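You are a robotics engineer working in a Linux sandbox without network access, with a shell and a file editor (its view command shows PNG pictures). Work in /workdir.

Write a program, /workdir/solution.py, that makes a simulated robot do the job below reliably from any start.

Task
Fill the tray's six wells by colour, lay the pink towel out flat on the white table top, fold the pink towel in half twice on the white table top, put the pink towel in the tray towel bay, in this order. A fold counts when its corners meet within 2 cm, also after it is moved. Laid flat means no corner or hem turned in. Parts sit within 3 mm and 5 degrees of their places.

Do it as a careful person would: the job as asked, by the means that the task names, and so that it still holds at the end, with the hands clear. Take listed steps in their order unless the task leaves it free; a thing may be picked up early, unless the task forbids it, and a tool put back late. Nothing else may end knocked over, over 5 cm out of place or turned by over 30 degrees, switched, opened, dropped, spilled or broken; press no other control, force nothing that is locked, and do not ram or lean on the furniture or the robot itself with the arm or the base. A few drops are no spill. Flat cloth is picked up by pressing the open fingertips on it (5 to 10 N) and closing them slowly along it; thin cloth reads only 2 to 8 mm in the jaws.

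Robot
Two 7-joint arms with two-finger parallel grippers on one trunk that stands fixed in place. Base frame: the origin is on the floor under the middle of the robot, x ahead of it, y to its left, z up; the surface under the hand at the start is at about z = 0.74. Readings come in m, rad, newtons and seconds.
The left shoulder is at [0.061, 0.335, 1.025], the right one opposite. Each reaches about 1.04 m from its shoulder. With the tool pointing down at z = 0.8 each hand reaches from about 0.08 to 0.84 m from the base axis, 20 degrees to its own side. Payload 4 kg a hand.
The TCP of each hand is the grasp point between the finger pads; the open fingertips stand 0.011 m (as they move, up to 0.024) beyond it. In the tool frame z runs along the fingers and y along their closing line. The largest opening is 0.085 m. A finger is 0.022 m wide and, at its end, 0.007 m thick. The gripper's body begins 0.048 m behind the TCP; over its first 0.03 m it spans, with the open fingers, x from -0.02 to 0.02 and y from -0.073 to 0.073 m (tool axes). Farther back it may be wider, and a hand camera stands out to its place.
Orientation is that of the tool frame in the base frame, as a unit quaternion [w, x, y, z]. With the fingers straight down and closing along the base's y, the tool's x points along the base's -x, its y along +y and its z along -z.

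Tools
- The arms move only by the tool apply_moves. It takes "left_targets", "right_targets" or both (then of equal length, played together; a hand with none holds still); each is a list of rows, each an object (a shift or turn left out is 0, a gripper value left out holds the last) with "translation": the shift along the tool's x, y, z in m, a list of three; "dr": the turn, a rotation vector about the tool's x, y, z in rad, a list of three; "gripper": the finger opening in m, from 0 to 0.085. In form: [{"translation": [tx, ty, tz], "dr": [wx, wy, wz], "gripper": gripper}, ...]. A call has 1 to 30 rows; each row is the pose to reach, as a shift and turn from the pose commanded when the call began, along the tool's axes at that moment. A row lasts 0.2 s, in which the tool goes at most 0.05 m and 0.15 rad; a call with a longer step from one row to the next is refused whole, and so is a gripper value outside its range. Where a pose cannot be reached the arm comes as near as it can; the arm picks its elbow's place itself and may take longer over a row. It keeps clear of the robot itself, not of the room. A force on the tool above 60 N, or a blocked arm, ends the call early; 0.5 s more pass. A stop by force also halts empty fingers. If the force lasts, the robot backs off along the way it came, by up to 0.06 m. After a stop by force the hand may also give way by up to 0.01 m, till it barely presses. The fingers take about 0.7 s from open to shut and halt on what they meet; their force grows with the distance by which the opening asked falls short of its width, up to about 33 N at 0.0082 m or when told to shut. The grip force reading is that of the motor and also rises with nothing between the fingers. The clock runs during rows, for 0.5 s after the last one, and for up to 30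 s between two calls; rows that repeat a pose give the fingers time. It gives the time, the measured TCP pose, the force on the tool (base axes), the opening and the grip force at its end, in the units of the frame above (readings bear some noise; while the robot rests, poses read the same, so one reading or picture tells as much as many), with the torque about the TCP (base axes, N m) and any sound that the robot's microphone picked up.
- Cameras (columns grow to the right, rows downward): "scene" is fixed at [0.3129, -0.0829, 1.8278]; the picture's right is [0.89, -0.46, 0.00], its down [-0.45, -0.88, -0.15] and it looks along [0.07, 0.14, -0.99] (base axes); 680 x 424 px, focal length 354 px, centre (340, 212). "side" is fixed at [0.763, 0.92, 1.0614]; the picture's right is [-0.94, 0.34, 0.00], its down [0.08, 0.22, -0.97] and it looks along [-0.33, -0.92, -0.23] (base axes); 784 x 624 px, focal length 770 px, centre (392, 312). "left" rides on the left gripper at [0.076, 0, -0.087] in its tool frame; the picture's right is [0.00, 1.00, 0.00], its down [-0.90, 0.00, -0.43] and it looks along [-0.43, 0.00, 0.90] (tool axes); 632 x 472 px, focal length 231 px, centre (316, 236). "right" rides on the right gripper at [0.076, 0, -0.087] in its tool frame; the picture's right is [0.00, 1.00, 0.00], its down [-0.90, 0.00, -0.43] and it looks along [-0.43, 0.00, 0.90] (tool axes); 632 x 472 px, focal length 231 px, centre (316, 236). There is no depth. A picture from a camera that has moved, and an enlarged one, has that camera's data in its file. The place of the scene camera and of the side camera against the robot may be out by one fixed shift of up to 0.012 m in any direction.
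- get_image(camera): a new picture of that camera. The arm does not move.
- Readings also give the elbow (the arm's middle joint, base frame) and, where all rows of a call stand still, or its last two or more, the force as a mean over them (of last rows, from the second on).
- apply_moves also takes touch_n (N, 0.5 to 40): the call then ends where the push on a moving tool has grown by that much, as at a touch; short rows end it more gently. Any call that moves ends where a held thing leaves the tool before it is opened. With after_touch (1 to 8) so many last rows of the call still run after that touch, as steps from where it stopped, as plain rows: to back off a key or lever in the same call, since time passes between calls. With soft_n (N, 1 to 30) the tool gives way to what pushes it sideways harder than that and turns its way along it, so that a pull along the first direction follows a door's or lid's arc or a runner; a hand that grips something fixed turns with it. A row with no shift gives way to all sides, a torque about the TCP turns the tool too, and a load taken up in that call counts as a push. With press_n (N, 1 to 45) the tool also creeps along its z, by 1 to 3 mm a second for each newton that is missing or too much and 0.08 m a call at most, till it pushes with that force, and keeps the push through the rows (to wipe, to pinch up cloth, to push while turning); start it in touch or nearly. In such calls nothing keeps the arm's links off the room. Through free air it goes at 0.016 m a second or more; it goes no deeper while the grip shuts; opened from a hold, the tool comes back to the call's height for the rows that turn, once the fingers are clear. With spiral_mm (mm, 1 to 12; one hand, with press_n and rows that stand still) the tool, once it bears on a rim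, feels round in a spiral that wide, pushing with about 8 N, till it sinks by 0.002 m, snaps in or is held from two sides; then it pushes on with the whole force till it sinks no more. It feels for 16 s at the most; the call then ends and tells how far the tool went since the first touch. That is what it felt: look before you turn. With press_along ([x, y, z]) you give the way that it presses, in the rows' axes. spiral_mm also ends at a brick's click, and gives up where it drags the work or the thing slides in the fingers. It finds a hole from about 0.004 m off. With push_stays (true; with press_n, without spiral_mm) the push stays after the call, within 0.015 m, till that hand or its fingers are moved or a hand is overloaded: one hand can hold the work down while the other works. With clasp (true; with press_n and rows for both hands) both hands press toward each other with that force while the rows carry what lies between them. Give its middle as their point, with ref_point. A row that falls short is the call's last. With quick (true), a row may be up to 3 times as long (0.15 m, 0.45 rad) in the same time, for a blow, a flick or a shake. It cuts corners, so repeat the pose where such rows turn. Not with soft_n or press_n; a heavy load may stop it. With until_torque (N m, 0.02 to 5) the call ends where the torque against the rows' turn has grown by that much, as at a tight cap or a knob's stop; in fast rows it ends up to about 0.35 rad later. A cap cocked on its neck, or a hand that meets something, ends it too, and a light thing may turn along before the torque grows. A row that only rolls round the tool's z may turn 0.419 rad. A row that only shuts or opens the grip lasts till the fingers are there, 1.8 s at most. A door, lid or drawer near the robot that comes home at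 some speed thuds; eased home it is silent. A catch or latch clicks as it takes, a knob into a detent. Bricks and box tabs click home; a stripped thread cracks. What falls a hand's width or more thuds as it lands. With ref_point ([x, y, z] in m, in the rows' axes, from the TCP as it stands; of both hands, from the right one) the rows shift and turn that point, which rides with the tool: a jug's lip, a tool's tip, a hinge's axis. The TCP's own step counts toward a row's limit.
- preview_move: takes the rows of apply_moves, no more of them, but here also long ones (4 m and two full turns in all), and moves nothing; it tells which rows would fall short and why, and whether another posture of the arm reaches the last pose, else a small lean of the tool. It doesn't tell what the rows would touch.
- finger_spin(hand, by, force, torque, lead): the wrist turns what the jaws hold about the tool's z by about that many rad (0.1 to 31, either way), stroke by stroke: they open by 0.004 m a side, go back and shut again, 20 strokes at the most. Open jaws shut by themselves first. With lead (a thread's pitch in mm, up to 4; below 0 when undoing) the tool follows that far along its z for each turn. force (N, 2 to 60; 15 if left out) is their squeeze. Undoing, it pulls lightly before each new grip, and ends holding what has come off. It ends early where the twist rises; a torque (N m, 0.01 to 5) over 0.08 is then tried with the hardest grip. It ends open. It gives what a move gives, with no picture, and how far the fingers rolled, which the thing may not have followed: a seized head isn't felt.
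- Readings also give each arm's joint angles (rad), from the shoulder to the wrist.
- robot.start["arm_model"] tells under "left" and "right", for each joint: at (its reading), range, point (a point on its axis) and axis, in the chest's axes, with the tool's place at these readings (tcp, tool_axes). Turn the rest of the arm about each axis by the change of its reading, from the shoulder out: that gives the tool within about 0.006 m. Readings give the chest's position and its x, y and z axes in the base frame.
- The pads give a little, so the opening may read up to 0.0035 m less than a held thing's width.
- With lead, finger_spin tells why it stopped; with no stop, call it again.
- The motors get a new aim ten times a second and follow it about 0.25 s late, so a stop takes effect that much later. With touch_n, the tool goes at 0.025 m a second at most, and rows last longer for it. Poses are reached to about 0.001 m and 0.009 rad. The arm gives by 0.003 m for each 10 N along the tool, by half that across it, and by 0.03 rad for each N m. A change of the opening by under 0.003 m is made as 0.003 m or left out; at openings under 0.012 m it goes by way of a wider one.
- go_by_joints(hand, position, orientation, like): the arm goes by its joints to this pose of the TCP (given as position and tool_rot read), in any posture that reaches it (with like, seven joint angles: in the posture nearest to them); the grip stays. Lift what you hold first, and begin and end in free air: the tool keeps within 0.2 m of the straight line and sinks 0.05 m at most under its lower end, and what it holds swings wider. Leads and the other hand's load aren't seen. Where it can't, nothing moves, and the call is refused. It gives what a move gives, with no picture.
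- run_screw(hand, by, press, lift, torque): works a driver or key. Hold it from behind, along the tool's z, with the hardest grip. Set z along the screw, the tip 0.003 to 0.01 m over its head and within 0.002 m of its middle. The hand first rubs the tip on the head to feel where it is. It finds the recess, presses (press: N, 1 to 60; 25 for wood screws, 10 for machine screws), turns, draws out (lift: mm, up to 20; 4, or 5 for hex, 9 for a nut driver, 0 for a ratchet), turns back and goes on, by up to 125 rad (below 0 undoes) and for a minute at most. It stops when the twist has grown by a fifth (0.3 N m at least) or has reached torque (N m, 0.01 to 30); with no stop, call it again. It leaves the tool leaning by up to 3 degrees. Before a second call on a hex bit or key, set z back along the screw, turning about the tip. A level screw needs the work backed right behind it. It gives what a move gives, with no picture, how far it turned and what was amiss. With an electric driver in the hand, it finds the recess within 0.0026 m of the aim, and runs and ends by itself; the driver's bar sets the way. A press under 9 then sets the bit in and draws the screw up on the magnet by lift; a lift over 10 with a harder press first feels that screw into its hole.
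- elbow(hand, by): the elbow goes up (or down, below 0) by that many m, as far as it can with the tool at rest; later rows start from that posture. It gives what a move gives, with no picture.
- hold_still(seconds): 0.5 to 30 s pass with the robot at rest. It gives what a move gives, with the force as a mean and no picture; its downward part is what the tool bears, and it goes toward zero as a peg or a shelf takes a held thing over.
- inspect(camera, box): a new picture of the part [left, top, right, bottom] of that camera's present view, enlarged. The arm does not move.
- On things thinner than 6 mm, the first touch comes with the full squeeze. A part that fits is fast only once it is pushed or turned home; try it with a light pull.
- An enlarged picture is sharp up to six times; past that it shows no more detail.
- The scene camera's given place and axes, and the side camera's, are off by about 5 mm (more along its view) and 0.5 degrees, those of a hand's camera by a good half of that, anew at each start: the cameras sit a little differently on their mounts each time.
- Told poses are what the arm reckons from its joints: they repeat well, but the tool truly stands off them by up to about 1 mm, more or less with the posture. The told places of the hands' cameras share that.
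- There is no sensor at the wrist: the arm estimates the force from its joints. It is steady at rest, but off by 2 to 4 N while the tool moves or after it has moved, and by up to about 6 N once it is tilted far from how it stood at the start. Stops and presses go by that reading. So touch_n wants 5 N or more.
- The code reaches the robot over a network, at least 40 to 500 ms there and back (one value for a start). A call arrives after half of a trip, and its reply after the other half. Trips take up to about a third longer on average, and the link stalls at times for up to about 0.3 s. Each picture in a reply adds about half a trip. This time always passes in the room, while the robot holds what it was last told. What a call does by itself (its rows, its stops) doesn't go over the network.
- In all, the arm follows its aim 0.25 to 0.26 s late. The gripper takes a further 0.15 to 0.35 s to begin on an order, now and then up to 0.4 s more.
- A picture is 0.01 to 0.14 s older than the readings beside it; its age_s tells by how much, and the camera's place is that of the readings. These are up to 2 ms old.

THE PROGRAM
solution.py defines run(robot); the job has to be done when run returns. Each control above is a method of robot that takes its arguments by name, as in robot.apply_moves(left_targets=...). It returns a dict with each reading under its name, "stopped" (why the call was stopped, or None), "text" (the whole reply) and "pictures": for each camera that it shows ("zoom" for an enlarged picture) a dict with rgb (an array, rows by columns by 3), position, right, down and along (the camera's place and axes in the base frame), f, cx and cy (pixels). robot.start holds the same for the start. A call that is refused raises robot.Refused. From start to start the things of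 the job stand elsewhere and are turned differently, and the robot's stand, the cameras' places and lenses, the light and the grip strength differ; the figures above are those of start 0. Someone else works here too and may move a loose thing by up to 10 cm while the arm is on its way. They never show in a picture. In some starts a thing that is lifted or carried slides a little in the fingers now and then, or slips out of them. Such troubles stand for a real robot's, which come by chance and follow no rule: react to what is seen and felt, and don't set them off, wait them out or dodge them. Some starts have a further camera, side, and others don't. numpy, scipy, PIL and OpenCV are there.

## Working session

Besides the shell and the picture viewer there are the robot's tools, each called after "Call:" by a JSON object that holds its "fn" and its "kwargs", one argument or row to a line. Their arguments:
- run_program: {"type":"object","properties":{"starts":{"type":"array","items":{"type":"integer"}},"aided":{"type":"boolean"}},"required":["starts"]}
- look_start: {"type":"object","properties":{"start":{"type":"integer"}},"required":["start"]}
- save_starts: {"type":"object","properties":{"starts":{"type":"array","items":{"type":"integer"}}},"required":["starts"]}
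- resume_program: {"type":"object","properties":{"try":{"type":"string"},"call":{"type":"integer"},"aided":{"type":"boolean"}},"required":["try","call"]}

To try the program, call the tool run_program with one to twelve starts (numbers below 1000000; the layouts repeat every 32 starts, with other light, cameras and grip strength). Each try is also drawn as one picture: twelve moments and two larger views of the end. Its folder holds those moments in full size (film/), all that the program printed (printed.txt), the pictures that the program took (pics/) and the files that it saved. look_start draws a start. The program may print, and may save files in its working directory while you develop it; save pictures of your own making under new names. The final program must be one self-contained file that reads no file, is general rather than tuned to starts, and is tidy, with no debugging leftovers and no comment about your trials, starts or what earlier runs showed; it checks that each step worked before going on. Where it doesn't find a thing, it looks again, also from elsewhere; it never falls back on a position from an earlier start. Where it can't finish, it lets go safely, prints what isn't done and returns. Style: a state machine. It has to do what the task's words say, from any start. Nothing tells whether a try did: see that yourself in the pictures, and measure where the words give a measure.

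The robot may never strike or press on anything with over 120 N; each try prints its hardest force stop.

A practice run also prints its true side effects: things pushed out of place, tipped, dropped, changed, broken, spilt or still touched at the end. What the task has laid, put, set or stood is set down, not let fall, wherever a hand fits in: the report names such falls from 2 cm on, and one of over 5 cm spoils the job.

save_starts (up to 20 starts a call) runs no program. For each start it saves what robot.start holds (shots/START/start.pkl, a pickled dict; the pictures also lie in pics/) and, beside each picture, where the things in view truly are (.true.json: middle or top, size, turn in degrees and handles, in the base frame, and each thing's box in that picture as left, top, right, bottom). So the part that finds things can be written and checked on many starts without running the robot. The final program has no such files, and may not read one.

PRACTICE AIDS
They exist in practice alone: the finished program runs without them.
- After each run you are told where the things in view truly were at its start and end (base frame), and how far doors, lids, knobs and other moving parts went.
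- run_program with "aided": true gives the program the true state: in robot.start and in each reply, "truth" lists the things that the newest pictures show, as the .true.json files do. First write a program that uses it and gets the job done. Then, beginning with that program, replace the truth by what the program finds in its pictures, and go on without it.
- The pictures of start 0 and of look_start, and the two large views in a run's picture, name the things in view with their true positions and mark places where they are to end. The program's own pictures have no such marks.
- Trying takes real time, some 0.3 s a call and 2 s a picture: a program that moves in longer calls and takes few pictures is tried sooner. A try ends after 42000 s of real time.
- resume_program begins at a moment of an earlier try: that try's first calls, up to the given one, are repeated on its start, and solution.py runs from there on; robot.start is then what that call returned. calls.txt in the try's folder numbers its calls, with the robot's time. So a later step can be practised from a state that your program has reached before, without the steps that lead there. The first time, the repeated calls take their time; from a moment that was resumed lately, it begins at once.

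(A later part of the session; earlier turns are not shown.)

```bash
cd /workdir/dev; cat src/35_astray.py src/40_wells.py src/90_job.py
```

```text
# ------------------------------------------------------------------ finding a part that has fallen

VOXEL = 0.003
POSTURES = [turn_about(UP * spin) @ turn_about([tilt, 0.0, 0.0])
            for tilt in np.radians([0, 25, 50, 72, 90, 105]) for spin in np.radians(np.arange(0, 360, 12))]


def filled_mask(view, colour, distance):
    """Where a view shows a colour, with labels filled in; what is hidden counts as undecided."""
    width = 2 * round(0.013 * view.f / distance) + 1
    shown = has_colour(view.terms, colour, pale=colour not in ("red", "orange")) & (view.hidden == 0)
    shown = cv2.morphologyEx(shown.astype(np.uint8), cv2.MORPH_OPEN, np.ones((width // 10 + 1,) * 2))
    if colour not in ("green", "purple"):
        shown = cv2.morphologyEx(shown, cv2.MORPH_CLOSE, cv2.getStructuringElement(cv2.MORPH_ELLIPSE, (width, width)))
    return np.where(view.hidden > 0, 0.5, shown).astype(np.float32)


def likely_place(views, kind, places, table_z):
    """The point over the places at which the views agree best on a part's colour."""
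    points = np.stack([at_height(places, table_z + z) for z in (0.012, 0.025, 0.04, 0.06)])
    shown = seen = 0
    for view in views:
        pixels = view.project(points)
        shown = shown + view.sample(view.mask(kind.colour), pixels)
        seen = seen + view.sees(pixels)
    scores = np.array([cv2.GaussianBlur(level, (0, 0), 2.5) - cv2.GaussianBlur(level, (0, 0), 9)
                       for level in shown / (seen + 0.7)])
    return points.reshape(-1, 3)[scores.argmax()], scores.max()


def likely_poses(views, kind, place, table_z, count=8):
    """The poses near a place in which a part lies best within its colour in all views."""
    margin, inner = 22, np.array([30, 30, 28])
    origin = at_height(place[:2] - VOXEL * (margin + inner[:2] / 2), table_z - VOXEL * margin)
    voxels = origin + VOXEL * np.moveaxis(np.indices(inner + 2 * margin), 0, -1)
    shown = np.mean([view.sample(filled_mask(view, kind.colour, norm(place - view.place)), view.project(voxels), 0.3)
                     for view in views], 0) ** 2
    shown[voxels[..., 2] < table_z - VOXEL] = -1
    middle = UP * kind.profile[-1][1] / 2 + UP * 0.015 * kind.has_head
    skin = [at_height(CIRCLE[::6] * (kind.radius - 0.0015), z) for z in np.linspace(0.002, kind.profile[-1][1] - 0.002, 5)]
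    skin = np.vstack(skin + [piece[::5] for piece in Part(kind, np.zeros(3)).pieces()[1:]]) - middle
    found = []
    for rot in POSTURES:
        steps = np.round(skin @ rot.T / VOXEL).astype(int) + margin
        scores = sum(shown[i:i + inner[0], j:j + inner[1], k:k + inner[2]] for i, j, k in steps) / len(skin)
        best = np.unravel_index(scores.argmax(), scores.shape)
        found.append((scores.max(), Part(kind, voxels[tuple(np.add(best, margin))] - rot @ middle, rot)))
    parts = []
    for _, part in sorted(found, key=lambda f: -f[0]):
        if len(parts) < count and all(part.unlike(other) for other in parts):
            parts.append(part)
    return parts


def label_height(views, part):
    """How high above the foot of a lying part the middle of its label shows."""
    heights = np.arange(0.010, part.kind.profile[-1][1] - 0.010, 0.0005)
    normals = at_height(CIRCLE, 0.0) @ part.rot.T
    skin = part.foot + heights[:, None, None] * part.rot[:, 2] + part.kind.radius * normals
    pale = 0
    for view in views:
        facing = normals @ unit(view.place - part.foot) > 0.3
        _, saturation, brightness = colour_terms(view.sample(view.rgb, view.project(skin[:, facing])), view.white)
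        pale = pale + ((saturation < 0.25) & (brightness > -0.8)).sum(1)
    return heights[pale >= 0.6 * pale.min() + 0.4 * pale.max()][[0, -1]].mean()


def end_brightness(views, part, height):
    """The log brightness of an end of the cup against that of its side."""
    middle, outward = part.at(part.kind.height / 2), unit(part.at(height) - part.at(part.kind.height / 2))
    view = max(views, key=lambda v: unit(v.place - part.at(height)) @ outward)
    if unit(view.place - part.at(height)) @ outward < 0.08:
        return -0.4
    ring = at_height(CIRCLE * part.kind.radius, 0.0) @ part.rot.T
    end, side = (np.median(view.sample(view.terms[2], view.project(points)))
                 for points in (part.at(height) + 0.5 * ring, middle + ring[ring @ (view.place - middle) > 0]))
    return end - side


def right_way_up(views, part):
    """A lying part with its foot at the proper end, as told by its label or by the cup's dark mouth."""
    kind = part.kind
    if kind.has_head or part.tilt < 1.1:
        return part
    middle = kind.profile[-1][1] / 2
    if kind.label_at:
        wrong = (label_height(views, part) - middle) * (kind.label_at - middle) < 0
    else:
        wrong = end_brightness(views, part, 0.0) < end_brightness(views, part, kind.height)
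    return part.turned(math.pi * part.rot[:, 0], middle) if wrong else part


def fitted_freely(views, part):
    middle = part.at(part.kind.height / 2) - part.foot
    return part.fitted(views, shifts(np.eye(3), 0.005) + turns(np.eye(3), 0.2, middle), 0.006)


def find_anyhow(views, kind, place, tray):
    """The part near a place, whether it stands, leans or lies; or None."""
    feet = tray.ground(grid(place[:2] - 0.05, place[:2] + 0.05, 0.003).reshape(-1, 2))
    guesses = [find_standing(views, kind, feet), *likely_poses(views, kind, place, tray.top[2] - TRAY_HEIGHT)]
    part, share = max((fitted_freely(views, guess) for guess in guesses if guess), key=lambda fit: fit[1])
    note('anyhow', share)
    return fitted_freely(views, right_way_up(views, part))[0] if share > 0.35 else None


# ------------------------------------------------------------------ filling the wells

PAD_DEPTH = 0.012       # from the fingertips to the middle of the hold
APPROACH_GAP = 0.014    # how much wider than a part the jaws are as they come down
RELEASE_GAP = 0.007
SQUEEZES = (0.004, 0.0075)      # by how much the jaws are told to close past a part, first and if that is weak
FIRM_GRIP = 15.0
TILTS = (0.0, -0.15, 0.15, -0.3, 0.3, -0.42)
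TRAVEL_HEIGHT = 0.165   # of the TCP over the table; the fingers clear every part


def hold_pose(kind, foot, yaw, tilt):
    """The pose that holds a standing part, tilted about the jaws' closing line."""
    pose = Pose(foot, yaw, tilt * heading(yaw))
    return pose.but(by=UP * kind.grip_at - pose.rot[:, 2] * (tip_length(kind.grip_width) - PAD_DEPTH))


def risk(clearance):
    return 30 * np.exp(-np.minimum(clearance, 0.03) / 0.002)


class Holds:
    """The reachable poses that hold a part at a place, and what each of them risks."""

    def __init__(self, arms, hand, part, gap, others, clutter, any_spin=True):
        kind = part.kind
        middle = arms.middle_yaw(hand, part.foot)
        first, count = (0.0, 24) if any_spin else (angle_of(part.rot[:, 0]), 2)
        yaws = [nearest_turn(first + 2 * math.pi * k / count, middle) for k in range(count)]
        options = [(tilt, hold_pose(kind, part.foot, yaw, tilt)) for yaw in yaws for tilt in TILTS]
        options = [(tilt, pose) for tilt, pose in options
                   if arms.reaches(hand, pose) and arms.reaches(hand, pose.but(by=UP * 0.06))]
        self.tilts = np.array([tilt for tilt, _ in options])
        self.poses = [pose for _, pose in options]

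        def clearances(points):
            points = points[norm((points - part.foot)[:, :2]) < 0.14]
            return np.array([pose.clearance(kind.grip_width + gap, points).min(initial=1.0) for pose in self.poses])
        self.own_cost = (np.abs(self.tilts) + 0.1 * np.array([pose.yaw - middle for pose in self.poses]) ** 2
                         + 0.1 * risk(clearances(clutter)))
        self.risks = {colour: risk(clearances(points)) for colour, points in others.items()}

    def best(self, present, tilt):
        """The cost and the pose of the best hold at a tilt, among the parts that are present."""
        costs = self.own_cost + sum(self.risks[colour] for colour in present if colour in self.risks)
        costs = np.where(self.tilts == tilt, costs, 1e6)
        return (costs.min(), self.poses[costs.argmin()]) if self.poses else (1e6, None)


class WellFiller:
    """The states that bring the parts to their wells."""

    def __init__(self, arms, eyes):
        self.arms, self.eyes = arms, eyes
        self.hand = "left"
        self.tray = None
        self.loose = {}             # the parts on the table, by colour
        self.seated = {}            # the turn of each part that is in its well
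        self.clutter = np.zeros((0, 3))
        self.target = None          # the colour in work
        self.take_at = self.set_at = self.tilt = None
        self.held = None            # the part in the hand, in the tool's frame

    # -- looking

    def in_well(self, colour):
        return Part(KINDS[colour], self.tray.seat(colour), self.seated.get(colour, np.eye(3)))

    def lookouts(self):
        """Views of the table from one place after another."""
        for x, y, lean in ((0.42, 0.22, 0.0), (0.66, 0.25, 0.3), (0.50, 0.45, 0.1), (0.52, 0.0, 0.2)):
            yaw = nearest_turn(math.pi, self.arms.middle_yaw(self.hand, (x, y)))
            pose = Pose((x, y, self.eyes.table_z + 0.33), yaw, (lean, 0.0))
            self.travel(self.arms.leant_into_reach(self.hand, pose))
            yield self.eyes.look(self.hand)

    def travel(self, pose, height=TRAVEL_HEIGHT):
        """Goes up, across and down to a pose."""
        now = self.arms.aim[self.hand]
        level = self.eyes.table_z + height
        path = [self.arms.leant_into_reach(self.hand, p.but(z=level)) if p.xyz[2] < level else p for p in (now, pose)]
        across = [self.arms.leant_into_reach(self.hand, path[0].towards(path[1], k / 6)) for k in range(1, 6)]
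        far = norm(pose.xyz - now.xyz) > 0.1
        self.arms.go({self.hand: [path[0].but(), *(across if far else []), path[1], pose]})

    def places_near(self, middle, reach, step=0.004):
        feet = at_height(grid(middle[:2] - reach, middle[:2] + reach, step).reshape(-1, 2), self.eyes.table_z)
        return feet[~self.tray.covers(feet)]

    def locate_tray(self):
        """Finds the tray, and learns from its rings how the hand's camera sits."""
        views = []
        for view in self.lookouts():
            views.append(view)
            tray = find_tray(views, self.eyes.table_z)
            if tray:
                break
        else:
            raise Setback("the tray is not in sight")
        middle = tray.rings().mean(0)
        views = []
        for turn in (-1.6, 0.0, 1.6):
            pose = Pose(at_height(middle, self.eyes.table_z + TRAVEL_HEIGHT), self.arms.middle_yaw(self.hand, middle) + turn)
            self.travel(self.arms.leant_into_reach(self.hand, pose.but(by=-0.025 * pose.rot[:, 0])))
            views.append(self.eyes.close_up(self.eyes.look(self.hand), self.hand, tray.rings(), margin=25))
        mount, tray, misfit = calibrate(views, tray)
        if misfit > 0.0003:
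            raise Setback("the views of the rings do not agree")
        self.eyes.mount[self.hand], self.tray = mount, tray
        note('mount', mount * 1000, misfit, tray.top, 'cam-tcp', (views[-1].told_place - self.arms.pose(self.hand).xyz - self.arms.pose(self.hand).rot @ [.0763, 0, -.087]) * 1000)
        return "survey"

    def follow_tray(self, views):
        """Brings the tray's place up to date; says whether it was seen."""
        for view in views:
            for guess in (self.tray, find_tray([view], self.eyes.table_z, self.tray.wells)):
                if guess:
                    tray, share = guess.followed(view)
                    if share > 0.5:
                        self.tray = tray
                        return True
        return False

    def survey(self):
        """Finds the parts that are not yet in their wells."""
        views = []
        wanted = [colour for colour in KINDS if colour not in self.seated]
        for view in self.lookouts():
            views.append(view)
            if len(views) > 1:
                self.follow_tray(views)
                for seen in views:
                    self.hide_wells(seen)
                feet = self.places_near(np.array([0.6, 0.15]), np.array([0.38, 0.45]))
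                found = {colour: find_standing(views, KINDS[colour], feet) for colour in wanted}
                self.loose = {colour: part for colour, part in found.items() if part}
                if len(self.loose) == len(wanted):
                    break
        if not self.loose:
            raise Setback("no part is in sight")
        note('found', {c: terr(p) for c, p in self.loose.items()})
        self.map_clutter(views)
        return "choose"

    def map_clutter(self, views):
        """Notes where the towel and the wooden things are, to keep the fingers off them."""
        places = grid((0.2, -0.3), (0.98, 0.6), 0.006).reshape(-1, 2)
        for part in self.loose.values():
            places = places[norm(places - part.foot[:2]) > part.kind.radius + 0.006]
        table_z = self.eyes.table_z
        self.clutter = np.vstack([at_height(places[plan_map(views, colour, places, table_z + seen_at) > 0.7], table_z + top)
                                  for colour, seen_at, top in (("wood", 0.024, 0.024), ("pink", 0.015, 0.04))])

    # -- planning

    def holds(self, colour):
        """The holds on a part where it stands and in its well."""
        loose = {c: part.surface() for c, part in self.loose.items() if c != colour}
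        seats = {c: self.in_well(c).surface() for c in KINDS if c != colour}
        nothing = np.zeros((0, 3))
        part = self.loose[colour]
        return (Holds(self.arms, self.hand, part, APPROACH_GAP, loose,
                      np.vstack([self.clutter, *(seats[c] for c in self.seated)]), not part.kind.has_head),
                Holds(self.arms, self.hand, self.in_well(colour), RELEASE_GAP, seats,
                      np.vstack([nothing, *loose.values()])))

    @staticmethod
    def best_transfer(holds, loose, seated):
        """The cost of the best way to move a part, the poses that take and set it, and their tilt."""
        ways = [(holds[0].best(loose, tilt), holds[1].best(seated, tilt), tilt) for tilt in TILTS]
        take, put, tilt = min(ways, key=lambda way: way[0][0] + way[1][0])
        return take[0] + put[0], take[1], put[1], tilt

    def choose(self):
        """Picks the part to go on with, from the order that leaves the fingers most room."""
        if len(self.seated) == len(KINDS):
            return "check wells"
        if not self.loose:
            return "survey"
        holds = {colour: self.holds(colour) for colour in self.loose}

        @functools.cache
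        def best_order(left):
            if not left:
                return 0.0, None
            seated = set(KINDS) - left - (set(KINDS) - set(self.loose) - set(self.seated))
            return min((self.best_transfer(holds[c], left, seated)[0] + best_order(left - {c})[0]
                        + 0.01 * len(left) * KINDS[c].height, c) for c in left)
        self.target = best_order(frozenset(self.loose))[1]
        self.plan(holds[self.target])
        return "approach"

    def plan(self, holds):
        cost, self.take_at, self.set_at, self.tilt = self.best_transfer(holds, self.loose, self.seated)
        if cost >= 1e6:
            raise Setback(f"the {self.target} part is out of reach")

    # -- moving a part

    def sight_target(self, reach):
        """Finds the target anew, in an enlarged picture. Returns the whole view and how far it has moved."""
        before = self.loose[self.target]
        whole = self.eyes.look(self.hand)
        self.hide_wells(whole)
        part = find_standing([whole], before.kind, self.places_near(before.foot, reach, 0.003))
        if part is None:
            raise Setback(f"the {self.target} part is no longer where it was")
        view = self.eyes.close_up(whole, self.hand, np.vstack(part.pieces()))
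        sight = at_height(unit((part.foot - view.place)[:2]), 0.0)
        part, share = part.best_fitted(view, shifts(LEVEL, 0.005) + turns([UP], 0.3 * part.kind.has_head),
                                       np.outer([0, -0.007, 0.007], sight))
        if share < 0.3:
            raise Setback(f"the {self.target} part's outline is not clear")
        note('sight', self.target, part.foot, share, terr(part))
        self.loose[self.target] = part
        return whole, norm(part.foot - before.foot)

    def approach(self):
        """Goes over the target and takes a closer look at it and at its neighbours."""
        kind = KINDS[self.target]
        height = max(TRAVEL_HEIGHT, kind.height + 0.07)
        over = self.take_at.but(z=self.eyes.table_z + height, grip=kind.grip_width + APPROACH_GAP)
        self.travel(self.arms.leant_into_reach(self.hand, over))
        whole, moved = self.sight_target(0.13)
        for colour, part in self.loose.items():
            if colour != self.target and norm(part.foot - self.loose[self.target].foot) < 0.16:
                self.loose[colour] = find_standing([whole], part.kind, self.places_near(part.foot, 0.12)) or part
        yaw = self.take_at.yaw
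        self.plan(self.holds(self.target))
        return "approach" if moved > 0.03 or abs(self.take_at.yaw - yaw) > 0.8 else "grasp"

    def grasp(self):
        """Comes down round the target, closes on it and notes how it sits in the hand."""
        arms, hand, kind = self.arms, self.hand, KINDS[self.target]
        above = UP * (kind.height - kind.grip_at + PAD_DEPTH + 0.018)
        self.travel(self.take_at.but(by=above), max(TRAVEL_HEIGHT, kind.height + 0.07))
        if self.sight_target(0.03)[1] > 0.008:
            return "approach"
        part = self.loose[self.target]
        yaw = nearest_turn(angle_of(part.rot[:, 0]), self.take_at.yaw, math.pi) if kind.has_head else self.take_at.yaw
        pose = hold_pose(kind, part.foot, yaw, self.tilt)
        arms.go({hand: pose.but(by=above - UP * 0.008)})
        arms.go({hand: pose}, touch_n=7)
        self.close_on(kind.grip_width)
        pose = arms.pose(hand)
        self.held = Part(kind, (part.foot - pose.xyz) @ pose.rot * [1, 0, 1], pose.rot.T @ part.rot)
        del self.loose[self.target]
        return "carry"

    def close_on(self, width):
        """Closes the jaws on a part of a known width till the grip is firm."""
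        for squeeze in SQUEEZES:
            self.arms.grip(self.hand, width - squeeze)
            note('grip', self.arms.width(self.hand) - width, self.arms.reading[self.hand + "_grasp_force"])
            if self.arms.reading[self.hand + "_grasp_force"] > FIRM_GRIP:
                break
        if not self.has_part() or self.arms.width(self.hand) > width + 0.004:
            raise Setback(f"the jaws missed the {self.target} part")

    def has_part(self):
        return self.arms.width(self.hand) > self.arms.opening[self.hand] + 0.0012

    def carried(self, pose):
        return Part(self.held.kind, pose.xyz + pose.rot @ self.held.foot, pose.rot @ self.held.rot)

    def upright_at(self, foot):
        """The pose that holds the carried part upright with its foot at a place."""
        axis = self.carried(self.set_at).rot[:, 2]
        rot = turn_about(np.cross(axis, UP)) @ self.set_at.rot
        return Pose.of(foot - rot @ self.held.foot, rot, self.set_at.yaw)

    def headroom(self, start, end):
        """The height over the table at which a carried part's foot clears what is on its way."""
        way = np.linspace(start[:2], end[:2], 20)
        parts = [*self.loose.values(), *map(self.in_well, self.seated)]
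        tops = [p.at(p.kind.height)[2] - self.eyes.table_z for p in parts if norm(way - p.foot[:2]).min() < 0.12]
        return max([0.065, *tops]) + 0.02

    def carry(self):
        """Takes the part to a place just beyond its well, from which the camera sees both apart."""
        part, well = self.carried(self.arms.pose(self.hand)), self.tray.well(self.target)
        beyond = well[:2] + (1.7 * part.kind.radius + 0.003) * heading(self.set_at.yaw)
        pose = self.upright_at(at_height(beyond, self.eyes.table_z + self.headroom(part.foot, well)))
        self.travel(self.arms.leant_into_reach(self.hand, pose), pose.xyz[2] - self.eyes.table_z)
        if self.sight_well() > 0.015:
            seats = {c: self.in_well(c).surface() for c in self.seated}
            holds = Holds(self.arms, self.hand, self.in_well(self.target), RELEASE_GAP, seats, np.zeros((0, 3)))
            self.set_at = holds.best(self.seated, self.tilt)[1] or self.set_at
            return "carry"
        return "insert"

    def sight_well(self):
        """Measures the part in the hand and the tray in one picture. Returns how far the well has moved."""
        if not self.has_part():
            raise Setback(f"the {self.target} part has slipped out")
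        pose, before = self.arms.pose(self.hand), self.tray.well(self.target)
        part = self.carried(pose)
        whole = self.eyes.look(self.hand)
        self.hide_parts(whole, part)
        if not self.follow_tray([whole]):
            raise Setback("the tray is no longer where it was")
        view = self.eyes.close_up(whole, self.hand, np.vstack([*part.pieces(), self.tray.ring(self.target, 0.012)]))
        across, closing, pivot = at_height(heading(pose.yaw), 0.0), pose.rot[:, 1], part.rot[:, 2] * part.kind.grip_at
        freedoms = (shifts([across], 0.003) + shifts([closing], 0.0015) + shifts([UP], 0.0005)
                    + turns([closing], 0.06, pivot) + turns([across], 0.04 if part.kind.has_head else 0.005, pivot))
        swings = np.outer([0, -0.07, 0.07] if part.kind.has_head else [0], across)
        fitted, share = part.best_fitted(view, freedoms, np.outer([0, -0.007, 0.007], across), swings)
        note('held', self.target, (fitted.foot - part.foot) * 1000, 'share', share, 'tilt', math.degrees(fitted.tilt), terr(fitted))
        if share > 0.25:
            part = fitted
            self.held = Part(part.kind, (part.foot - pose.xyz) @ pose.rot, pose.rot.T @ part.rot)
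        self.hide_parts(view, part)
        tray, share = self.tray.fitted(view, 0.003)
        if share > 0.4:
            self.tray = tray
        return norm(self.tray.well(self.target) - before)

    def hide_parts(self, view, *more):
        for part in (*map(self.in_well, self.seated), *more):
            view.hide(part.pieces() + part.cap(), 2)

    def hide_wells(self, view):
        view.hide([self.tray.ring(colour, 0.003) for colour in KINDS])
        self.hide_parts(view)

    def insert(self):
        """Lowers the part into its well, feeling for the floor. A touch on the rim tells anew how
        far the foot stands out of the jaws."""
        arms, hand = self.arms, self.hand
        well, seat = self.tray.well(self.target), self.tray.seat(self.target)
        over = self.upright_at(at_height(well, self.carried(arms.aim[hand]).foot[2]))
        arms.go({hand: [arms.leant_into_reach(hand, over), self.upright_at(well + UP * 0.022)]}, speed=0.15, rest=1)
        touched = arms.move({hand: self.upright_at(seat - UP * 0.008)}, touch_n=7)
        if not self.has_part():
            raise Setback(f"the {self.target} part has slipped out")
        pose = arms.pose(hand)
        rise = self.carried(pose).foot[2] - well[2]
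        note('rise', rise * 1000, touched and touched[:60], terr(self.carried(pose)))
        if rise < -0.008:
            return "release"
        self.held.foot += pose.rot.T @ UP * (-0.0005 - rise)
        return "carry"

    def release(self):
        """Lets go of the part, withdraws and looks whether it sits in its well."""
        arms, hand, colour = self.arms, self.hand, self.target
        spin = angle_of(self.carried(arms.pose(hand)).rot[:, 0])
        arms.grip(hand, KINDS[colour].grip_width + RELEASE_GAP)
        self.held = None
        self.seated[colour] = turn_about(UP * spin)
        arms.go({hand: arms.aim[hand].but(by=UP * 0.06)}, speed=0.15)
        return "choose"

    def check(self):
        """Looks at the wells from two sides: what stands out of each has to be its part."""
        middle = self.tray.rings().mean(0)
        views = []
        for turn in (-1.3, 0.0, 1.3):
            pose = Pose(at_height(middle, self.eyes.table_z + 0.22), self.arms.middle_yaw(self.hand, middle) + turn)
            self.travel(self.arms.leant_into_reach(self.hand, pose.but(by=0.04 * pose.rot[:, 0])))
            points = np.vstack([piece for colour in KINDS for piece in self.in_well(colour).pieces()])
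            views.append(self.eyes.close_up(self.eyes.look(self.hand), self.hand, points))
        stash('wells', views=views, tray=self.tray, seated=self.seated)
        return "find room"


# ------------------------------------------------------------------ the state machine

class Job:
    def __init__(self, robot):
        self.arms = Arms(robot)
        self.eyes = Eyes(robot, self.arms)
        self.wells = wells = WellFiller(self.arms, self.eyes)
        self.cloth = ClothHands(self.arms, self.eyes)
        self.spreader = spreader = Spreader(self.cloth)
        self.folder = folder = Folder(self.cloth)
        # state: (what it does, the state that follows a setback, how often it may be entered)
        self.states = {
            "prepare": (self.prepare, "prepare", 2),
            "locate tray": (wells.locate_tray, "locate tray", 4),
            "survey": (wells.survey, "survey", 10),
            "choose": (wells.choose, "survey", 25),
            "approach": (wells.approach, "survey", 30),
            "grasp": (wells.grasp, "let go", 20),
            "carry": (wells.carry, "let go", 20),
            "insert": (wells.insert, "let go", 20),
            "release": (wells.release, "survey", 15),
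            "check wells": (wells.check, "survey", 6),
            "find room": (lambda: spreader.find_room(wells.tray), "find room", 3),
            "look at towel": (spreader.look, "look at towel", 60),
            "spread by one": (spreader.by_one, "put down", 40),
            "spread by two": (spreader.by_two, "put down", 40),
            "take out": (spreader.take_out, "put down", 8),
            "put down": (spreader.put_down, "look at towel", 20),
            "first fold": (lambda: folder.first_fold(spreader.place), "put down", 6),
            "check first fold": (folder.check_first, "look at towel", 6),
            "compare corners": (folder.compare_corners, "look at towel", 30),
            "match corners": (folder.match_corners, "put down", 25),
            "second fold": (folder.second_fold, "put down", 16),
            "stroke": (folder.stroke, "check second fold", 16),
            "check second fold": (folder.check_second, "look at towel", 26),
            "stow": (lambda: folder.stow(wells.tray), "put down", 6),
            "check bay": (lambda: folder.check_bay(wells.tray), "look at towel", 6),
            "let go": (self.let_go, "survey", 10),
        }

    def prepare(self):
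        """Brings both arms into their easy posture, the right one out of the way."""
        for hand, xy in (("right", (0.40, -0.45)), ("left", (0.45, 0.30))):
            self.arms.swing(hand, Pose(at_height(xy, TABLE_Z + 0.30), self.arms.middle_yaw(hand, xy)))
        return "locate tray"

    def let_go(self):
        arms = self.arms
        arms.grip("left", min(FULL_OPEN, arms.width("left") + 0.01))
        self.wells.held = None
        return "survey"

    def run(self, state="prepare"):
        visits = dict.fromkeys(self.states, 0)
        while state != "done":
            action, after_setback, allowed = self.states[state]
            visits[state] += 1
            if visits[state] > allowed:
                print("given up in", state)
                return
            note('==', state, self.wells.target)
            try:
                state = action()
            except Setback as setback:
                print(f"{state}: {setback}")
                state = after_setback
```

```bash
cd /workdir/dev; cat src/50_relief.py src/60_spread.py
```

```text
# ------------------------------------------------------------------ seeing the towel

TOWEL_SIDE = 0.31
LAYER = 0.006           # the towel's thickness
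CELL = 0.001
LEVELS = np.arange(0.0, 0.052, 0.002)
HEM_INSET = 0.008       # from a hem to the middle of the jaws
CORNER_INSET = 0.014    # from the other hem of a corner to the middle of the fingers


@dataclass(frozen=True)
class Spot:
    """A place to pinch; the jaws close along inward, which points into the cloth."""
    xy: np.ndarray
    inward: np.ndarray
    at_corner: bool = False
    height: float = LAYER


@dataclass(frozen=True)
class Corner:
    """A corner and its two hems; the second is a quarter turn anticlockwise from the first."""
    xy: np.ndarray
    hems: np.ndarray

    def spot(self, hem):
        along, inward = self.hems[hem], self.hems[1 - hem]
        return Spot(self.xy + CORNER_INSET * along + HEM_INSET * inward, inward, True)


def blurred(image, sigma):
    return cv2.GaussianBlur(np.asarray(image, np.float32), (0, 0), sigma)


def weave(view):
    """The fine pattern of the cloth in a view, with shading taken out and edges toned down."""
    cloth = cv2.erode(view.mask("pink"), np.ones((3, 3)))
    grey = np.log(view.rgb.sum(-1) + 6)
    detail = (grey - blurred(grey * cloth, 2.5) / (blurred(cloth, 2.5) + 1e-6)) * cloth
    usual = np.median(np.abs(detail[cloth > 0])) if cloth.any() else 1.0
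    return np.tanh(detail / (3 * usual + 1e-6)).astype(np.float32)


def fit_line(points):
    """A point on the line through the points, its direction from first to last, and their distances from it."""
    middle = points.mean(0)
    direction = np.linalg.svd(points - middle, full_matrices=False)[2][0]
    direction = direction * np.sign(direction @ (points[-1] - points[0]))
    return middle, direction, np.abs((points - middle) @ left_of(direction))


def crossing(a, along_a, b, along_b):
    return a + along_a * ((b - a) @ left_of(along_b)) / (along_a @ left_of(along_b))


class Relief:
    """The towel from above: the table that it covers and the height of its upper face. The
    height is the one at which the weave looks the same in views from different places."""

    def __init__(self, views, low, high, table_z):
        self.low, self.views, self.table_z = np.asarray(low), views, table_z
        places = grid(low, high, CELL)
        covered = (plan_map(views, "pink", places, table_z + LAYER / 2) > 0.8).astype(np.uint8)
        covered = largest_patch(cv2.morphologyEx(covered, cv2.MORPH_CLOSE, np.ones((3, 3))))
        if covered.sum() * CELL ** 2 < 0.005:
            raise Setback("the towel is not in sight")
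        border = max(cv2.findContours(covered.astype(np.uint8), cv2.RETR_EXTERNAL, cv2.CHAIN_APPROX_NONE)[0], key=len)
        self.covered = cv2.drawContours(np.zeros(covered.shape, np.uint8), [border], 0, 1, -1) > 0
        self.middle = places[self.covered].mean(0)
        self.area = self.covered.sum() * CELL ** 2
        self.height, self.likeness = self._heights(places)
        self.outline = self._smoothed(self.low + CELL * border[:, 0, ::-1])
        self.inward = left_of(unit(np.roll(self.outline, -4, 0) - np.roll(self.outline, 4, 0)))
        self.is_hem = np.all([self.is_single(self.outline + d * self.inward) for d in (0.006, 0.012, 0.018)], 0)
        self.corners = self._corners()

    def _heights(self, places):
        weaves = [weave(view) for view in self.views]
        likeness = []
        for level in LEVELS:
            points = at_height(places, self.table_z + level)
            seen = [view.sample(pattern, view.project(points)) for view, pattern in zip(self.views, weaves)]
            power = sum(s * s for s in seen)
            agreed = (sum(seen) ** 2 - power) / (len(seen) - 1)
            likeness.append(blurred(agreed, 4) / (blurred(power, 4) + 0.03))
        likeness = np.array(likeness)
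        best = np.clip(likeness.argmax(0), 1, len(LEVELS) - 2)
        under, top, over = (np.take_along_axis(likeness, best[None] + k, 0)[0] for k in (-1, 0, 1))
        between = np.clip(0.5 * (over - under) / np.maximum(2 * top - over - under, 1e-6), -1, 1)
        height = LEVELS[best] + between * (LEVELS[1] - LEVELS[0])
        return cv2.medianBlur(height.astype(np.float32), 5), top

    @staticmethod
    def _smoothed(border):
        """The border anticlockwise, with a point every 2 mm."""
        border = sum(np.roll(border, k, 0) for k in range(-2, 3)) / 5
        if (left_of(border) * np.roll(border, -1, 0)).sum() < 0:
            border = border[::-1]
        following = np.roll(border, -1, 0)
        edge, share = resample(border, round(norm(following - border).sum() / 0.002))
        return border[edge] + share[:, None] * (following - border)[edge]

    def value(self, image, xy):
        cells = np.clip(np.round((np.asarray(xy) - self.low) / CELL).astype(int), 0, np.array(image.shape) - 1)
        return image[cells[..., 0], cells[..., 1]]

    def is_single(self, xy):
        """Whether one layer lies flat on the table there."""
        return self.value(self.covered, xy) & (self.value(self.height, xy) < 1.7 * LAYER)

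    def _corners(self):
        """The right angles of the outline that are one layer thick."""
        outline, corners = self.outline, []
        before, after = unit(outline - np.roll(outline, 10, 0)), unit(np.roll(outline, -10, 0) - outline)
        bend = np.arctan2((left_of(before) * after).sum(1), (before * after).sum(1))
        sharpest = np.all([bend >= np.roll(bend, k) for k in range(-8, 9)], 0)
        for i in np.flatnonzero(sharpest & (bend > 1.0)):
            (a, along_a, off_a), (b, along_b, off_b) = (
                fit_line(outline[(i + way * np.arange(2, 15)) % len(outline)]) for way in (1, -1))
            if abs(along_a @ along_b) < 0.25 and max(off_a.max(), off_b.max()) < 0.002:
                first = unit(along_a - left_of(along_b))
                corner = Corner(crossing(a, along_a, b, along_b), np.array([first, left_of(first)]))
                if self.is_single(corner.xy + grid((0.005, 0.005), (0.026, 0.026), 0.004) @ corner.hems).mean() > 0.75:
                    corners.append(corner)
        return corners

    def hem_spots(self):
        """Places on hems that lie flat, each with the way along the hem that it can be paired:
        1 anticlockwise, -1 clockwise, 0 either."""
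        spots = [(corner.spot(hem), 1 - 2 * hem) for corner in self.corners for hem in (0, 1)]
        flat = np.all([np.roll(self.is_hem, k) for k in range(-6, 7)], 0)
        straight = (np.roll(self.inward, 5, 0) * np.roll(self.inward, -5, 0)).sum(1) > 0.97
        spots += [(Spot(self.outline[i] + HEM_INSET * self.inward[i], self.inward[i]), 0)
                  for i in np.flatnonzero(flat & straight)[::4]]
        return [(spot, way) for spot, way in spots if self.value(self.height, spot.xy + 0.022 * spot.inward) < 2.3 * LAYER]

    def hem_pairs(self):
        """Pairs of places that seem to be on one hem, the most promising first."""
        pairs = []
        for (a, way_a), (b, way_b) in itertools.permutations(self.hem_spots(), 2):
            span = norm(b.xy - a.xy)
            if way_a >= 0 >= way_b and 0.10 < span < 0.33:
                inward = left_of(b.xy - a.xy) / span
                skew = math.acos(np.clip(min(a.inward @ inward, b.inward @ inward), -1, 1))
                if skew < 0.35 + 0.2 * (a.at_corner + b.at_corner):
                    pairs.append((span + 0.09 * (a.at_corner + b.at_corner) - 0.15 * skew, a, b))
        return [(a, b) for _, a, b in sorted(pairs, key=lambda pair: -pair[0])]

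    def oblong(self):
        """The outline's four corners, anticlockwise from the far right one, and how far the
        outline bulges out of them and sinks in between them."""
        degrees = cv2.minAreaRect((self.outline * 1000).astype(np.float32))[2]
        turn = nearest_turn(math.radians(degrees), 0.0, math.pi / 2)
        corners = self.outline[(self.outline @ heading(turn + np.radians([-45, 45, 135, 225])).T).argmax(0)]
        inside = ((self.outline[:, None] - corners) * left_of(unit(np.roll(corners, -1, 0) - corners))).sum(-1).min(1)
        return corners, -inside.min(), inside.max()

    def share_above(self, height):
        inner = cv2.erode(self.covered.astype(np.uint8), np.ones((9, 9))) > 0
        return (self.height[inner] > height).mean()

    def lies_flat(self):
        """Whether the towel is one square layer with no corner or hem turned in."""
        corners, bulge, dent = self.oblong()
        sides = norm(np.roll(corners, -1, 0) - corners)
        at = norm(self.outline - corners[:, None]).argmin(1)
        before, after = (unit(self.outline[(at + k) % len(self.outline)] - corners) for k in (-10, 10))
        note('flat?', sides * 1000, bulge * 1000, dent * 1000, (before * after).sum(1), self.share_above(2 * LAYER), self.is_hem.mean())
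        return (np.abs(sides - TOWEL_SIDE).max() < 0.02 and bulge < 0.011 and dent < 0.012
                and (before * after).sum(1).min() > -0.42 and self.share_above(2 * LAYER) < 0.03)


def layer_corners(view, guess, outward, z, reach):
    """The corners of the cloth's layers near a place, that of the uppermost layer first. Their hems
    face the two ways in outward. Seen from above, a hem ends in the shadow that it casts on what
    lies under it, and only the hems of the uppermost layer run on uncovered."""
    cell, length, farther = 0.0004, 32, 36
    offsets = grid((-reach - (length + farther) * cell,) * 2, (reach,) * 2, cell)
    pixels = view.project(at_height(guess + offsets @ outward, z))
    cloth = blurred(view.sample(view.mask("pink"), pixels), 1)
    light = blurred(view.sample(np.log(view.rgb.sum(-1) + 6), pixels), 1) + cloth
    seen = cv2.erode(view.sees(pixels).astype(np.uint8), np.ones((9, 9)))
    hems, run_on = [], []
    for axis in (0, 1):
        drop = np.maximum(-np.gradient(light, axis=axis), 0) * (np.roll(cloth, 2, axis) > 0.5) * seen
        crest = drop >= np.maximum(np.roll(drop, 1, axis), np.roll(drop, -1, axis))
        edge = cv2.dilate((np.clip(drop / 0.014 - 0.6, 0, 1) * crest).astype(np.float32), np.ones((3, 3)))
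        shares = []
        for end in range(-12, 13, 2):
            line = cv2.line(np.zeros((25, length + 1), np.float32), (length - 1, 12), (0, 12 + end), 1.0)
            line, anchor = (line, (length, 12)) if axis == 0 else (line.T, (12, length))
            shares.append(cv2.filter2D(edge, -1, line / line.sum(), anchor=anchor, borderType=cv2.BORDER_CONSTANT))
        hems.append(np.max(shares, 0))
        run_on.append(np.roll(cv2.dilate(hems[-1], np.ones((21, 1) if axis == 0 else (1, 21))), farther, 1 - axis))
    score = np.minimum(*hems) * (offsets > -reach).all(-1)
    ranking, least, corners = blurred(score, 1.2), max(0.85, score.max()) - 0.13, []
    while score.max() > least:
        best = np.unravel_index((ranking * (score > least)).argmax(), score.shape)
        corners.append((np.minimum(*run_on)[best] < 0.65, offsets[best].sum(), best))
        score = np.where(norm(offsets - offsets[best]) < 0.004, 0, score)
    return [guess + offsets[best] @ outward for *_, best in sorted(corners)]


# ------------------------------------------------------------------ handling cloth

PINCH_OPENING = 0.040
PINCH_FORCE = 6.5
HOVER = 0.06
EMPTY_JAWS = 0.0015
PATCH = 0.03                                # half the side of a piece of outline that is followed
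BEST_WORK_PLACE = np.array([0.49, 0.0])     # where both hands reach all of the towel
FORWARD = np.array([1.0, 0.0])


def tips_at(xy, z, yaw, lean=(0.0, 0.0), opening=0.005):
    """The pose with the fingertips at a place."""
    pose = Pose(at_height(xy, z), yaw, lean)
    return pose.but(by=-pose.rot[:, 2] * tip_length(opening))


def closing_yaw(direction):
    """A yaw at which the jaws close along a level direction."""
    return angle_of(direction) - math.pi / 2


def hand_points(pose):
    """Points on the hand's boxes, for keeping the other hand off them."""
    shares = np.array(list(itertools.product((0, 1), (0, 1), (0, 0.33, 0.67, 1))))
    boxes = hand_boxes(PINCH_OPENING)
    return pose.xyz + (boxes[:, :1] + shares * (boxes[:, 1:] - boxes[:, :1])).reshape(-1, 3) @ pose.rot.T


def together(steps):
    return {h: [step[h] for step in steps] for h in steps[0]}


def turning(start, end, count=6):
    """Steps from one pair of poses to another in which the hands come no nearer or farther on the way."""
    first, last = ((poses["left"].xyz - poses["right"].xyz)[:2] for poses in (start, end))
    steps = []
    for share in np.linspace(0, 1, count + 1)[1:]:
        step = {h: start[h].towards(end[h], share) for h in HANDS}
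        middle = (step["left"].xyz + step["right"].xyz) / 2
        angle = angle_of(first) + share * nearest_turn(angle_of(last) - angle_of(first), 0)
        half = at_height(heading(angle) * ((1 - share) * norm(first) + share * norm(last)) / 2, 0.0)
        steps.append({h: step[h].but(xyz=middle + side * half) for h, side in zip(HANDS, (1, -1))})
    return steps


class ClothHands:
    """Pinching, holding and letting go of cloth, and looking at it."""

    def __init__(self, arms, eyes):
        self.arms, self.eyes = arms, eyes
        self.table_z = eyes.table_z
        self.towel_at = None
        self.latest = None          # the latest relief
        self.top_hem = None         # two spots on the uppermost hem of a fold that has to be undone

    def within_reach(self, paths):
        return {h: [self.arms.leant_into_reach(h, pose) for pose in path] for h, path in paths.items()}

    def fly(self, goals, height=0.20):
        """Takes empty hands up, across and down to their goals."""
        for h in filter(self.arms.wound_up, goals):
            note('unwind', h, self.arms.reading[h + '_joint angles'])
            self.arms.move(self.within_reach({h: [self.arms.aim[h].but(z=self.table_z + 0.28)]}))
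            self.arms.swing(h, self.aside(h))
        paths = {}
        for h, goal in goals.items():
            far = norm((goal.xyz - self.arms.aim[h].xyz)[:2]) > 0.08 or self.arms.aim[h].turn_to(goal) > 0.5
            ends = [p.but(z=max(p.xyz[2], self.table_z + (height if far else HOVER))) for p in (self.arms.aim[h], goal)]
            paths[h] = [ends[0].towards(ends[1], k / 5) for k in range(6)] + [goal]
        self.arms.go(self.within_reach(paths))

    def aside(self, hand):
        """The pose of a hand that is out of the way."""
        xy = (0.36, 0.56 if hand == "left" else -0.66)
        yaw = np.clip(self.arms.aim[hand].yaw, *(self.arms.middle_yaw(hand, xy) + np.array([-1.9, 1.9])))
        return Pose(at_height(xy, self.table_z + 0.32), yaw)

    # -- looking

    def towel_bounds(self, view):
        """The corners of a box round the towel, if a view shows it."""
        places = grid((0.12, -0.85), (1.1, 0.7), 0.005)
        patch = largest_patch(plan_map([view], "pink", places, self.table_z + 2 * LAYER) > 0.5)
        return (places[patch].min(0), places[patch].max(0)) if patch.sum() > 200 else None
< truncated lines 291-295 >
....45, 0.4))]:
            for _ in range(3):
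                self.fly({"left": self.eyes.facing(xy, 0.44)[0], "right": self.aside("right")})
                bounds = self.towel_bounds(self.eyes.look("left"))
                if bounds is None:
                    break
                self.towel_at = np.mean(bounds, 0)
                if norm(self.towel_at - xy) < 0.08:
                    return bounds
                xy = self.towel_at
        raise Setback("the towel is not in sight")

    def relief(self):
        """Measures the towel in three enlarged pictures from different places."""
        low, high = self.find_towel()
        low, high = low - 0.025, high + 0.025
        box = at_height(list(itertools.product(*zip(low, high))), self.table_z + LAYER)
        distance = np.clip(1.15 * (high - low).max(), 0.28, 0.44)
        views = []
        for pose in self.eyes.facing(self.towel_at, distance, 0.15 * heading(np.radians([0, 120, 240]))):
            self.arms.go({"left": pose})
            views.append(self.eyes.close_up(self.eyes.look("left"), "left", box, margin=0))
        self.latest = Relief(views, low, high, self.table_z)
        keep(self.latest, low, high)
        return self.latest

    # -- choosing poses

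    def leanings(self, hand, spot, yaw, z):
        """The reachable poses with the open fingertips round a spot, each with what its lean costs."""
        options = []
        for roll, pitch in itertools.product((0, 0.17, -0.17, 0.35, -0.35, 0.5, -0.5), (0, 0.12, -0.12, 0.24)):
            pose = tips_at(spot.xy, z, yaw, roll * left_of(spot.inward) + pitch * spot.inward, PINCH_OPENING)
            if self.arms.reaches(hand, pose) and self.arms.reaches(hand, pose.but(by=UP * HOVER)):
                options.append((abs(roll) + 3 * abs(pitch), pose))
        return options

    def apart(self, left, right):
        """Whether the hands, and the arms as seen from above, are clear of each other."""
        arms = [np.linspace(self.arms.shoulder[h], p.xyz - WRIST_TO_TCP * p.rot[:, 2], 12)[:, :2]
                for h, p in zip(HANDS, (left, right))]
        return (norm(arms[0][:, None] - arms[1]).min() > 0.17
                and left.clearance(PINCH_OPENING, hand_points(right)).min() > 0.02
                and right.clearance(PINCH_OPENING, hand_points(left)).min() > 0.02)

    def side_by_side(self, spots, yaws, z):
        """The cost and the poses of the least leaning way to have both hands at their spots."""
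        options = itertools.product(*(self.leanings(h, spots[h], yaws[h], z) for h in HANDS))
        for (a, left), (b, right) in sorted(options, key=lambda o: o[0][0] ** 2 + o[1][0] ** 2)[:120]:
            if self.apart(left, right):
                return a + b, {"left": left, "right": right}
        return math.inf, None

    # -- pinching

    def cover_round(self, hand, xy, half):
        """Maps of where a hand's camera sees cloth round a place, and of where it sees at all."""
        places = at_height(grid(xy - half, xy + half, CELL), self.table_z + LAYER)
        view = self.eyes.close_up(self.eyes.look(hand), hand, places[::10, ::10])
        pixels = view.project(places)
        return view.sample(view.mask("pink"), pixels), view.sees(pixels).astype(np.float32)

    def displacement(self, hand, patch, xy, reach):
        """How far from its place a hand's camera sees the piece of outline that a map of the cloth shows."""
        shown, seen = self.cover_round(hand, xy, PATCH + reach)
        misses = (cv2.matchTemplate(seen - shown, patch, cv2.TM_CCORR) + cv2.matchTemplate(shown, 1 - patch, cv2.TM_CCORR)
                  + 0.1 * cv2.matchTemplate(1 - seen, np.ones_like(patch), cv2.TM_CCORR)) / patch.size
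        offset = np.array(np.unravel_index(misses.argmin(), misses.shape)) * CELL - reach
        note('displacement', hand, offset * 1000, misses.min(), seen.mean())
        if misses.min() > 0.1 or np.abs(offset).max() > reach - 2 * CELL:
            raise Setback("the towel is not where it was")
        return offset

    def nip(self, poses, opening=PINCH_OPENING, force=PINCH_FORCE):
        """Presses the open fingertips on the cloth and closes them along it. Returns the hands that are empty."""
        arms = self.arms
        self.fly({h: pose.but(by=UP * HOVER, grip=opening) for h, pose in poses.items()})
        arms.go({h: pose.but(by=UP * 0.008) for h, pose in poses.items()}, speed=0.15, rest=2)
        idle = {h: np.clip(arms.reading[h + "_force"][2], -1, 3) for h in poses}
        press = force + float(np.mean(list(idle.values())))
        for _ in range(4):
            arms.go({h: arms.aim[h].but() for h in poses}, rest=4, press_n=press)
            if all(arms.reading[h + "_force"][2] - idle[h] > force / 2 for h in poses):
                break
        arms.go({h: arms.aim[h].but(grip=0.0) for h in poses}, press_n=press)
        note('pinched', {h: arms.width(h) for h in poses}, idle)
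        return [h for h in poses if arms.width(h) < EMPTY_JAWS]

    def pinch(self, poses, opening=PINCH_OPENING, force=PINCH_FORCE):
        empty = self.nip(poses, opening, force)
        if empty:
            self.nip({h: poses[h] for h in empty}, opening, 9.5)
        self.check_hold(poses)

    def check_hold(self, hands):
        for hand in hands:
            if self.arms.width(hand) < EMPTY_JAWS:
                raise Setback(f"the {hand} hand has no hold on the towel")

    def let_go(self, hands, opening=PINCH_OPENING):
        self.arms.go({h: self.arms.aim[h].but(grip=opening) for h in hands})
        self.arms.go(self.within_reach({h: [self.arms.aim[h].but(by=UP * HOVER)] for h in hands}))


# ------------------------------------------------------------------ laying the towel flat

class Spreader:
    """The states that open the towel out. It is lifted by the best hem in sight and drawn
    down onto the table, which bares more of its hems, until it is held by two corners."""

    def __init__(self, cloth):
        self.cloth, self.arms = cloth, cloth.arms
        self.table_z = cloth.table_z
        self.place = None           # the middle of the free room on the table
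        self.tray = None
        self.relief = None
        self.plan = None
        self.missed = []            # places where a pinch has failed since the towel last moved
        self.chance = np.random.default_rng(0)

    def find_room(self, tray):
        self.tray = tray
        self.place = np.array([BEST_WORK_PLACE[0], min(-0.03, tray.top[1] - 0.152 - 0.045 - TOWEL_SIDE / 2)])
        return "look at towel"

    def look(self):
        relief = self.relief = self.cloth.relief()
        in_place = norm(relief.middle - self.place) < 0.07
        note('relief', relief.middle, 'area', relief.area, 'corners', len(relief.corners))
        if in_place and relief.lies_flat():
            return "first fold"
        if self.tray.in_bay(relief.middle):
            return "take out"
        pairs = [pair for pair in relief.hem_pairs() if all(map(self.usable, pair))][:40:3]
        if self.cloth.top_hem:
            pairs, self.cloth.top_hem = [self.cloth.top_hem], None
        if norm(relief.middle - self.place) < 0.2:
            for pair in pairs:
                self.plan = self.plan_for_two(*pair)
                if self.plan:
                    return "spread by two"
        return "spread by one"

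    def usable(self, spot):
        return all(norm(spot.xy - xy) > 0.03 for xy in self.missed) and not self.tray.covers(spot.xy, 0.04)

    def take(self, poses):
        try:
            self.cloth.pinch(poses)
        except Setback:
            self.missed += [pose.xyz[:2] + 0.02 * pose.rot[:2, 2] for h, pose in poses.items()
                            if not EMPTY_JAWS < self.arms.width(h) < 0.03]
            raise
        self.missed = []

    def plan_for_two(self, a, b):
        """The poses that pinch a hem at two spots and those that set it down, or None."""
        plans = []
        for spots, trail in (({"left": a, "right": b}, FORWARD), ({"left": b, "right": a}, -FORWARD)):
            across = spots["left"].xy - spots["right"].xy
            if unit(across)[1] < -0.5:
                continue
            middle = self.place - (TOWEL_SIDE / 2 - 0.02) * trail
            spare = max(0.0, TOWEL_SIDE - 2 * CORNER_INSET - norm(across)) / 2
            middle = middle + [0, spare * (spots["left"].at_corner - spots["right"].at_corner)]
            ends = {h: Spot(middle + [0, side * norm(across) / 2], trail) for h, side in zip(HANDS, (1, -1))}
            for flips in itertools.product((0, math.pi), repeat=2):
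                yaws = {h: nearest_turn(closing_yaw(spots[h].inward) + flip, self.arms.middle_yaw(h, spots[h].xy))
                        for h, flip in zip(HANDS, flips)}
                end_yaws = {h: yaws[h] + nearest_turn(angle_of(trail) - angle_of(spots[h].inward), 0) for h in HANDS}
                cost, take = self.cloth.side_by_side(spots, yaws, self.table_z + a.height)
                if take:
                    end_cost, put = self.cloth.side_by_side(ends, end_yaws, self.table_z + 2 * LAYER)
                    twist = sum((end_yaws[h] - self.arms.middle_yaw(h, ends[h].xy)) ** 2 for h in HANDS)
                    if put:
                        plans.append((cost + 0.5 * end_cost + 0.03 * twist, take, put, trail, a.at_corner and b.at_corner))
        return min(plans, key=lambda plan: plan[0])[1:] if plans else None

    def by_two(self):
        cloth, arms = self.cloth, self.arms
        take, put, trail, whole_hem = self.plan
        note('two', {h: (p.xyz, round(p.yaw, 2), p.lean) for h, p in take.items()}, trail, whole_hem)
        self.take(take)
        hang = TOWEL_SIDE + (0.02 if whole_hem else 0.08)
        put = {h: pose.but(by=-pose.rot[:, 2] * (tip_length(0.005) - tip_length(PINCH_OPENING))) for h, pose in put.items()}

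        def over(back, up):
            return {h: pose.but(by=at_height(back * trail, up)) for h, pose in put.items()}
        raised = {h: arms.aim[h].but(by=UP * 0.10) for h in HANDS}
        arms.go(cloth.within_reach(together([raised, *turning(raised, over(0.30, hang))])), rest=2)
        cloth.check_hold(HANDS)
        peek('hang')
        arms.go(cloth.within_reach(together(
            [over(0.29, 0.30), *(over(s - 0.02, s) for s in (0.25, 0.19, 0.13, 0.07)), over(-0.006, 0.025), put])), speed=0.2)
        cloth.let_go(HANDS)
        cloth.towel_at = self.place
        return "look at towel"

    def lone_spots(self):
        """Spots for one hand: flat corners, then flat hems, then the outline's far ends."""
        relief = self.relief
        spots = [(0.1 + 0.1 * spot.at_corner, spot) for spot, _ in relief.hem_spots()]
        spots += [(0.0, Spot(xy + 0.016 * inward, inward)) for xy, inward in zip(relief.outline[::8], relief.inward[::8])]
        return [spot for _, spot in sorted(
            spots, key=lambda s: -s[0] - norm(s[1].xy - relief.middle) - 0.03 * self.chance.random())]

    def by_one(self):
        cloth, arms = self.cloth, self.arms
        for spot in filter(self.usable, self.lone_spots()):
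            jaws = spot.xy + np.outer(np.linspace(0, 0.024, 9), spot.inward)
            z = self.table_z + max(LAYER, np.median(self.relief.value(self.relief.height, jaws)))
            options = [(cost + 0.1 * abs(yaw - arms.middle_yaw(h, spot.xy)), h, pose) for h in HANDS
                       for yaw in [nearest_turn(closing_yaw(spot.inward), arms.middle_yaw(h, spot.xy), math.pi)]
                       for cost, pose in cloth.leanings(h, spot, yaw, z)]
            if options:
                break
        else:
            self.missed = []
            raise Setback("the towel is out of reach")
        _, hand, take = min(options, key=lambda option: option[0])
        note('one', hand, take.xyz, take.lean, spot.at_corner)
        other = HANDS[hand == "left"]
        cloth.fly({other: cloth.aside(other)})
        self.take({hand: take})
        ends = [(self.place - 0.17 * trail, trail) for trail in heading(np.radians([-35, 35, 145, 215]))]
        xy, trail = min(ends, key=lambda end: abs(take.yaw + nearest_turn(angle_of(end[1]) - angle_of(spot.inward), 0)
                                                  - arms.middle_yaw(hand, end[0]))
                        + 3 * norm(end[0] - arms.shoulder[hand][:2]))
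        yaw = take.yaw + nearest_turn(angle_of(trail) - angle_of(spot.inward), 0)
        put = tips_at(xy, self.table_z + 2 * LAYER, yaw)

        def over(back, up):
            return put.but(by=at_height(back * trail, up))
        start = arms.aim[hand]
        lifted = [start.but(by=at_height(0.25 * up * unit(self.place - spot.xy) * [0, 1], up)) for up in (0.1, 0.2, 0.3, 0.42)]
        arms.go(cloth.within_reach({hand: lifted + [lifted[-1].towards(over(0.36, 0.44), k / 4) for k in range(1, 5)]}), rest=2)
        cloth.check_hold([hand])
        peek('hang')
        arms.go(cloth.within_reach({hand: [over(0.35, 0.39), *(over(s - 0.02, s) for s in (0.31, 0.25, 0.19, 0.13, 0.07)),
                                           over(-0.006, 0.025), put]}), speed=0.2)
        cloth.let_go([hand])
        cloth.towel_at = self.place
        return "look at towel"

    def take_out(self):
        """Takes a towel that has to be folded anew out of the bay."""
        cloth, arms, relief = self.cloth, self.arms, self.relief
        places = relief.low + CELL * np.argwhere(relief.covered)
        places = places[self.tray.in_bay(places, -0.05)]
        if not len(places):
            return "spread by one"
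        xy = places[norm(places - relief.oblong()[0][0]).argmin()]
        yaw = nearest_turn(closing_yaw(self.tray.rot[:2, 1]), arms.middle_yaw("left", xy), math.pi)
        cloth.fly({"right": cloth.aside("right")})
        z = self.table_z + max(TRAY_FLOOR + LAYER, relief.value(relief.height, xy))
        cloth.pinch({"left": arms.leant_into_reach("left", tips_at(xy, z, yaw, opening=PINCH_OPENING))})
        away = at_height(unit(self.place - xy), 0.0)
        arms.go(cloth.within_reach({"left": [arms.aim["left"].but(by=UP * up + 0.3 * up * away) for up in (0.1, 0.2, 0.32)]}))
        return "put down"

    def put_down(self):
        """After a setback: lowers whatever is still held onto the table and lets go."""
        arms, cloth = self.arms, self.cloth
        held = [h for h in HANDS if arms.opening[h] == 0]
        if held:
            middle = np.mean([arms.aim[h].xyz for h in held], 0)
            if middle[2] > self.table_z + 0.08 and any(arms.width(h) >= EMPTY_JAWS for h in held):
                shift = self.place - middle[:2]
                arms.move(cloth.within_reach({h: [arms.aim[h].but(by=at_height(shift, 0.0)), arms.aim[h].but(
                    z=self.table_z + 0.05, by=at_height(shift - 0.1 * FORWARD, 0.0))] for h in held}), speed=0.2)
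                cloth.towel_at = self.place
            cloth.let_go(held)
        return "look at towel"
```

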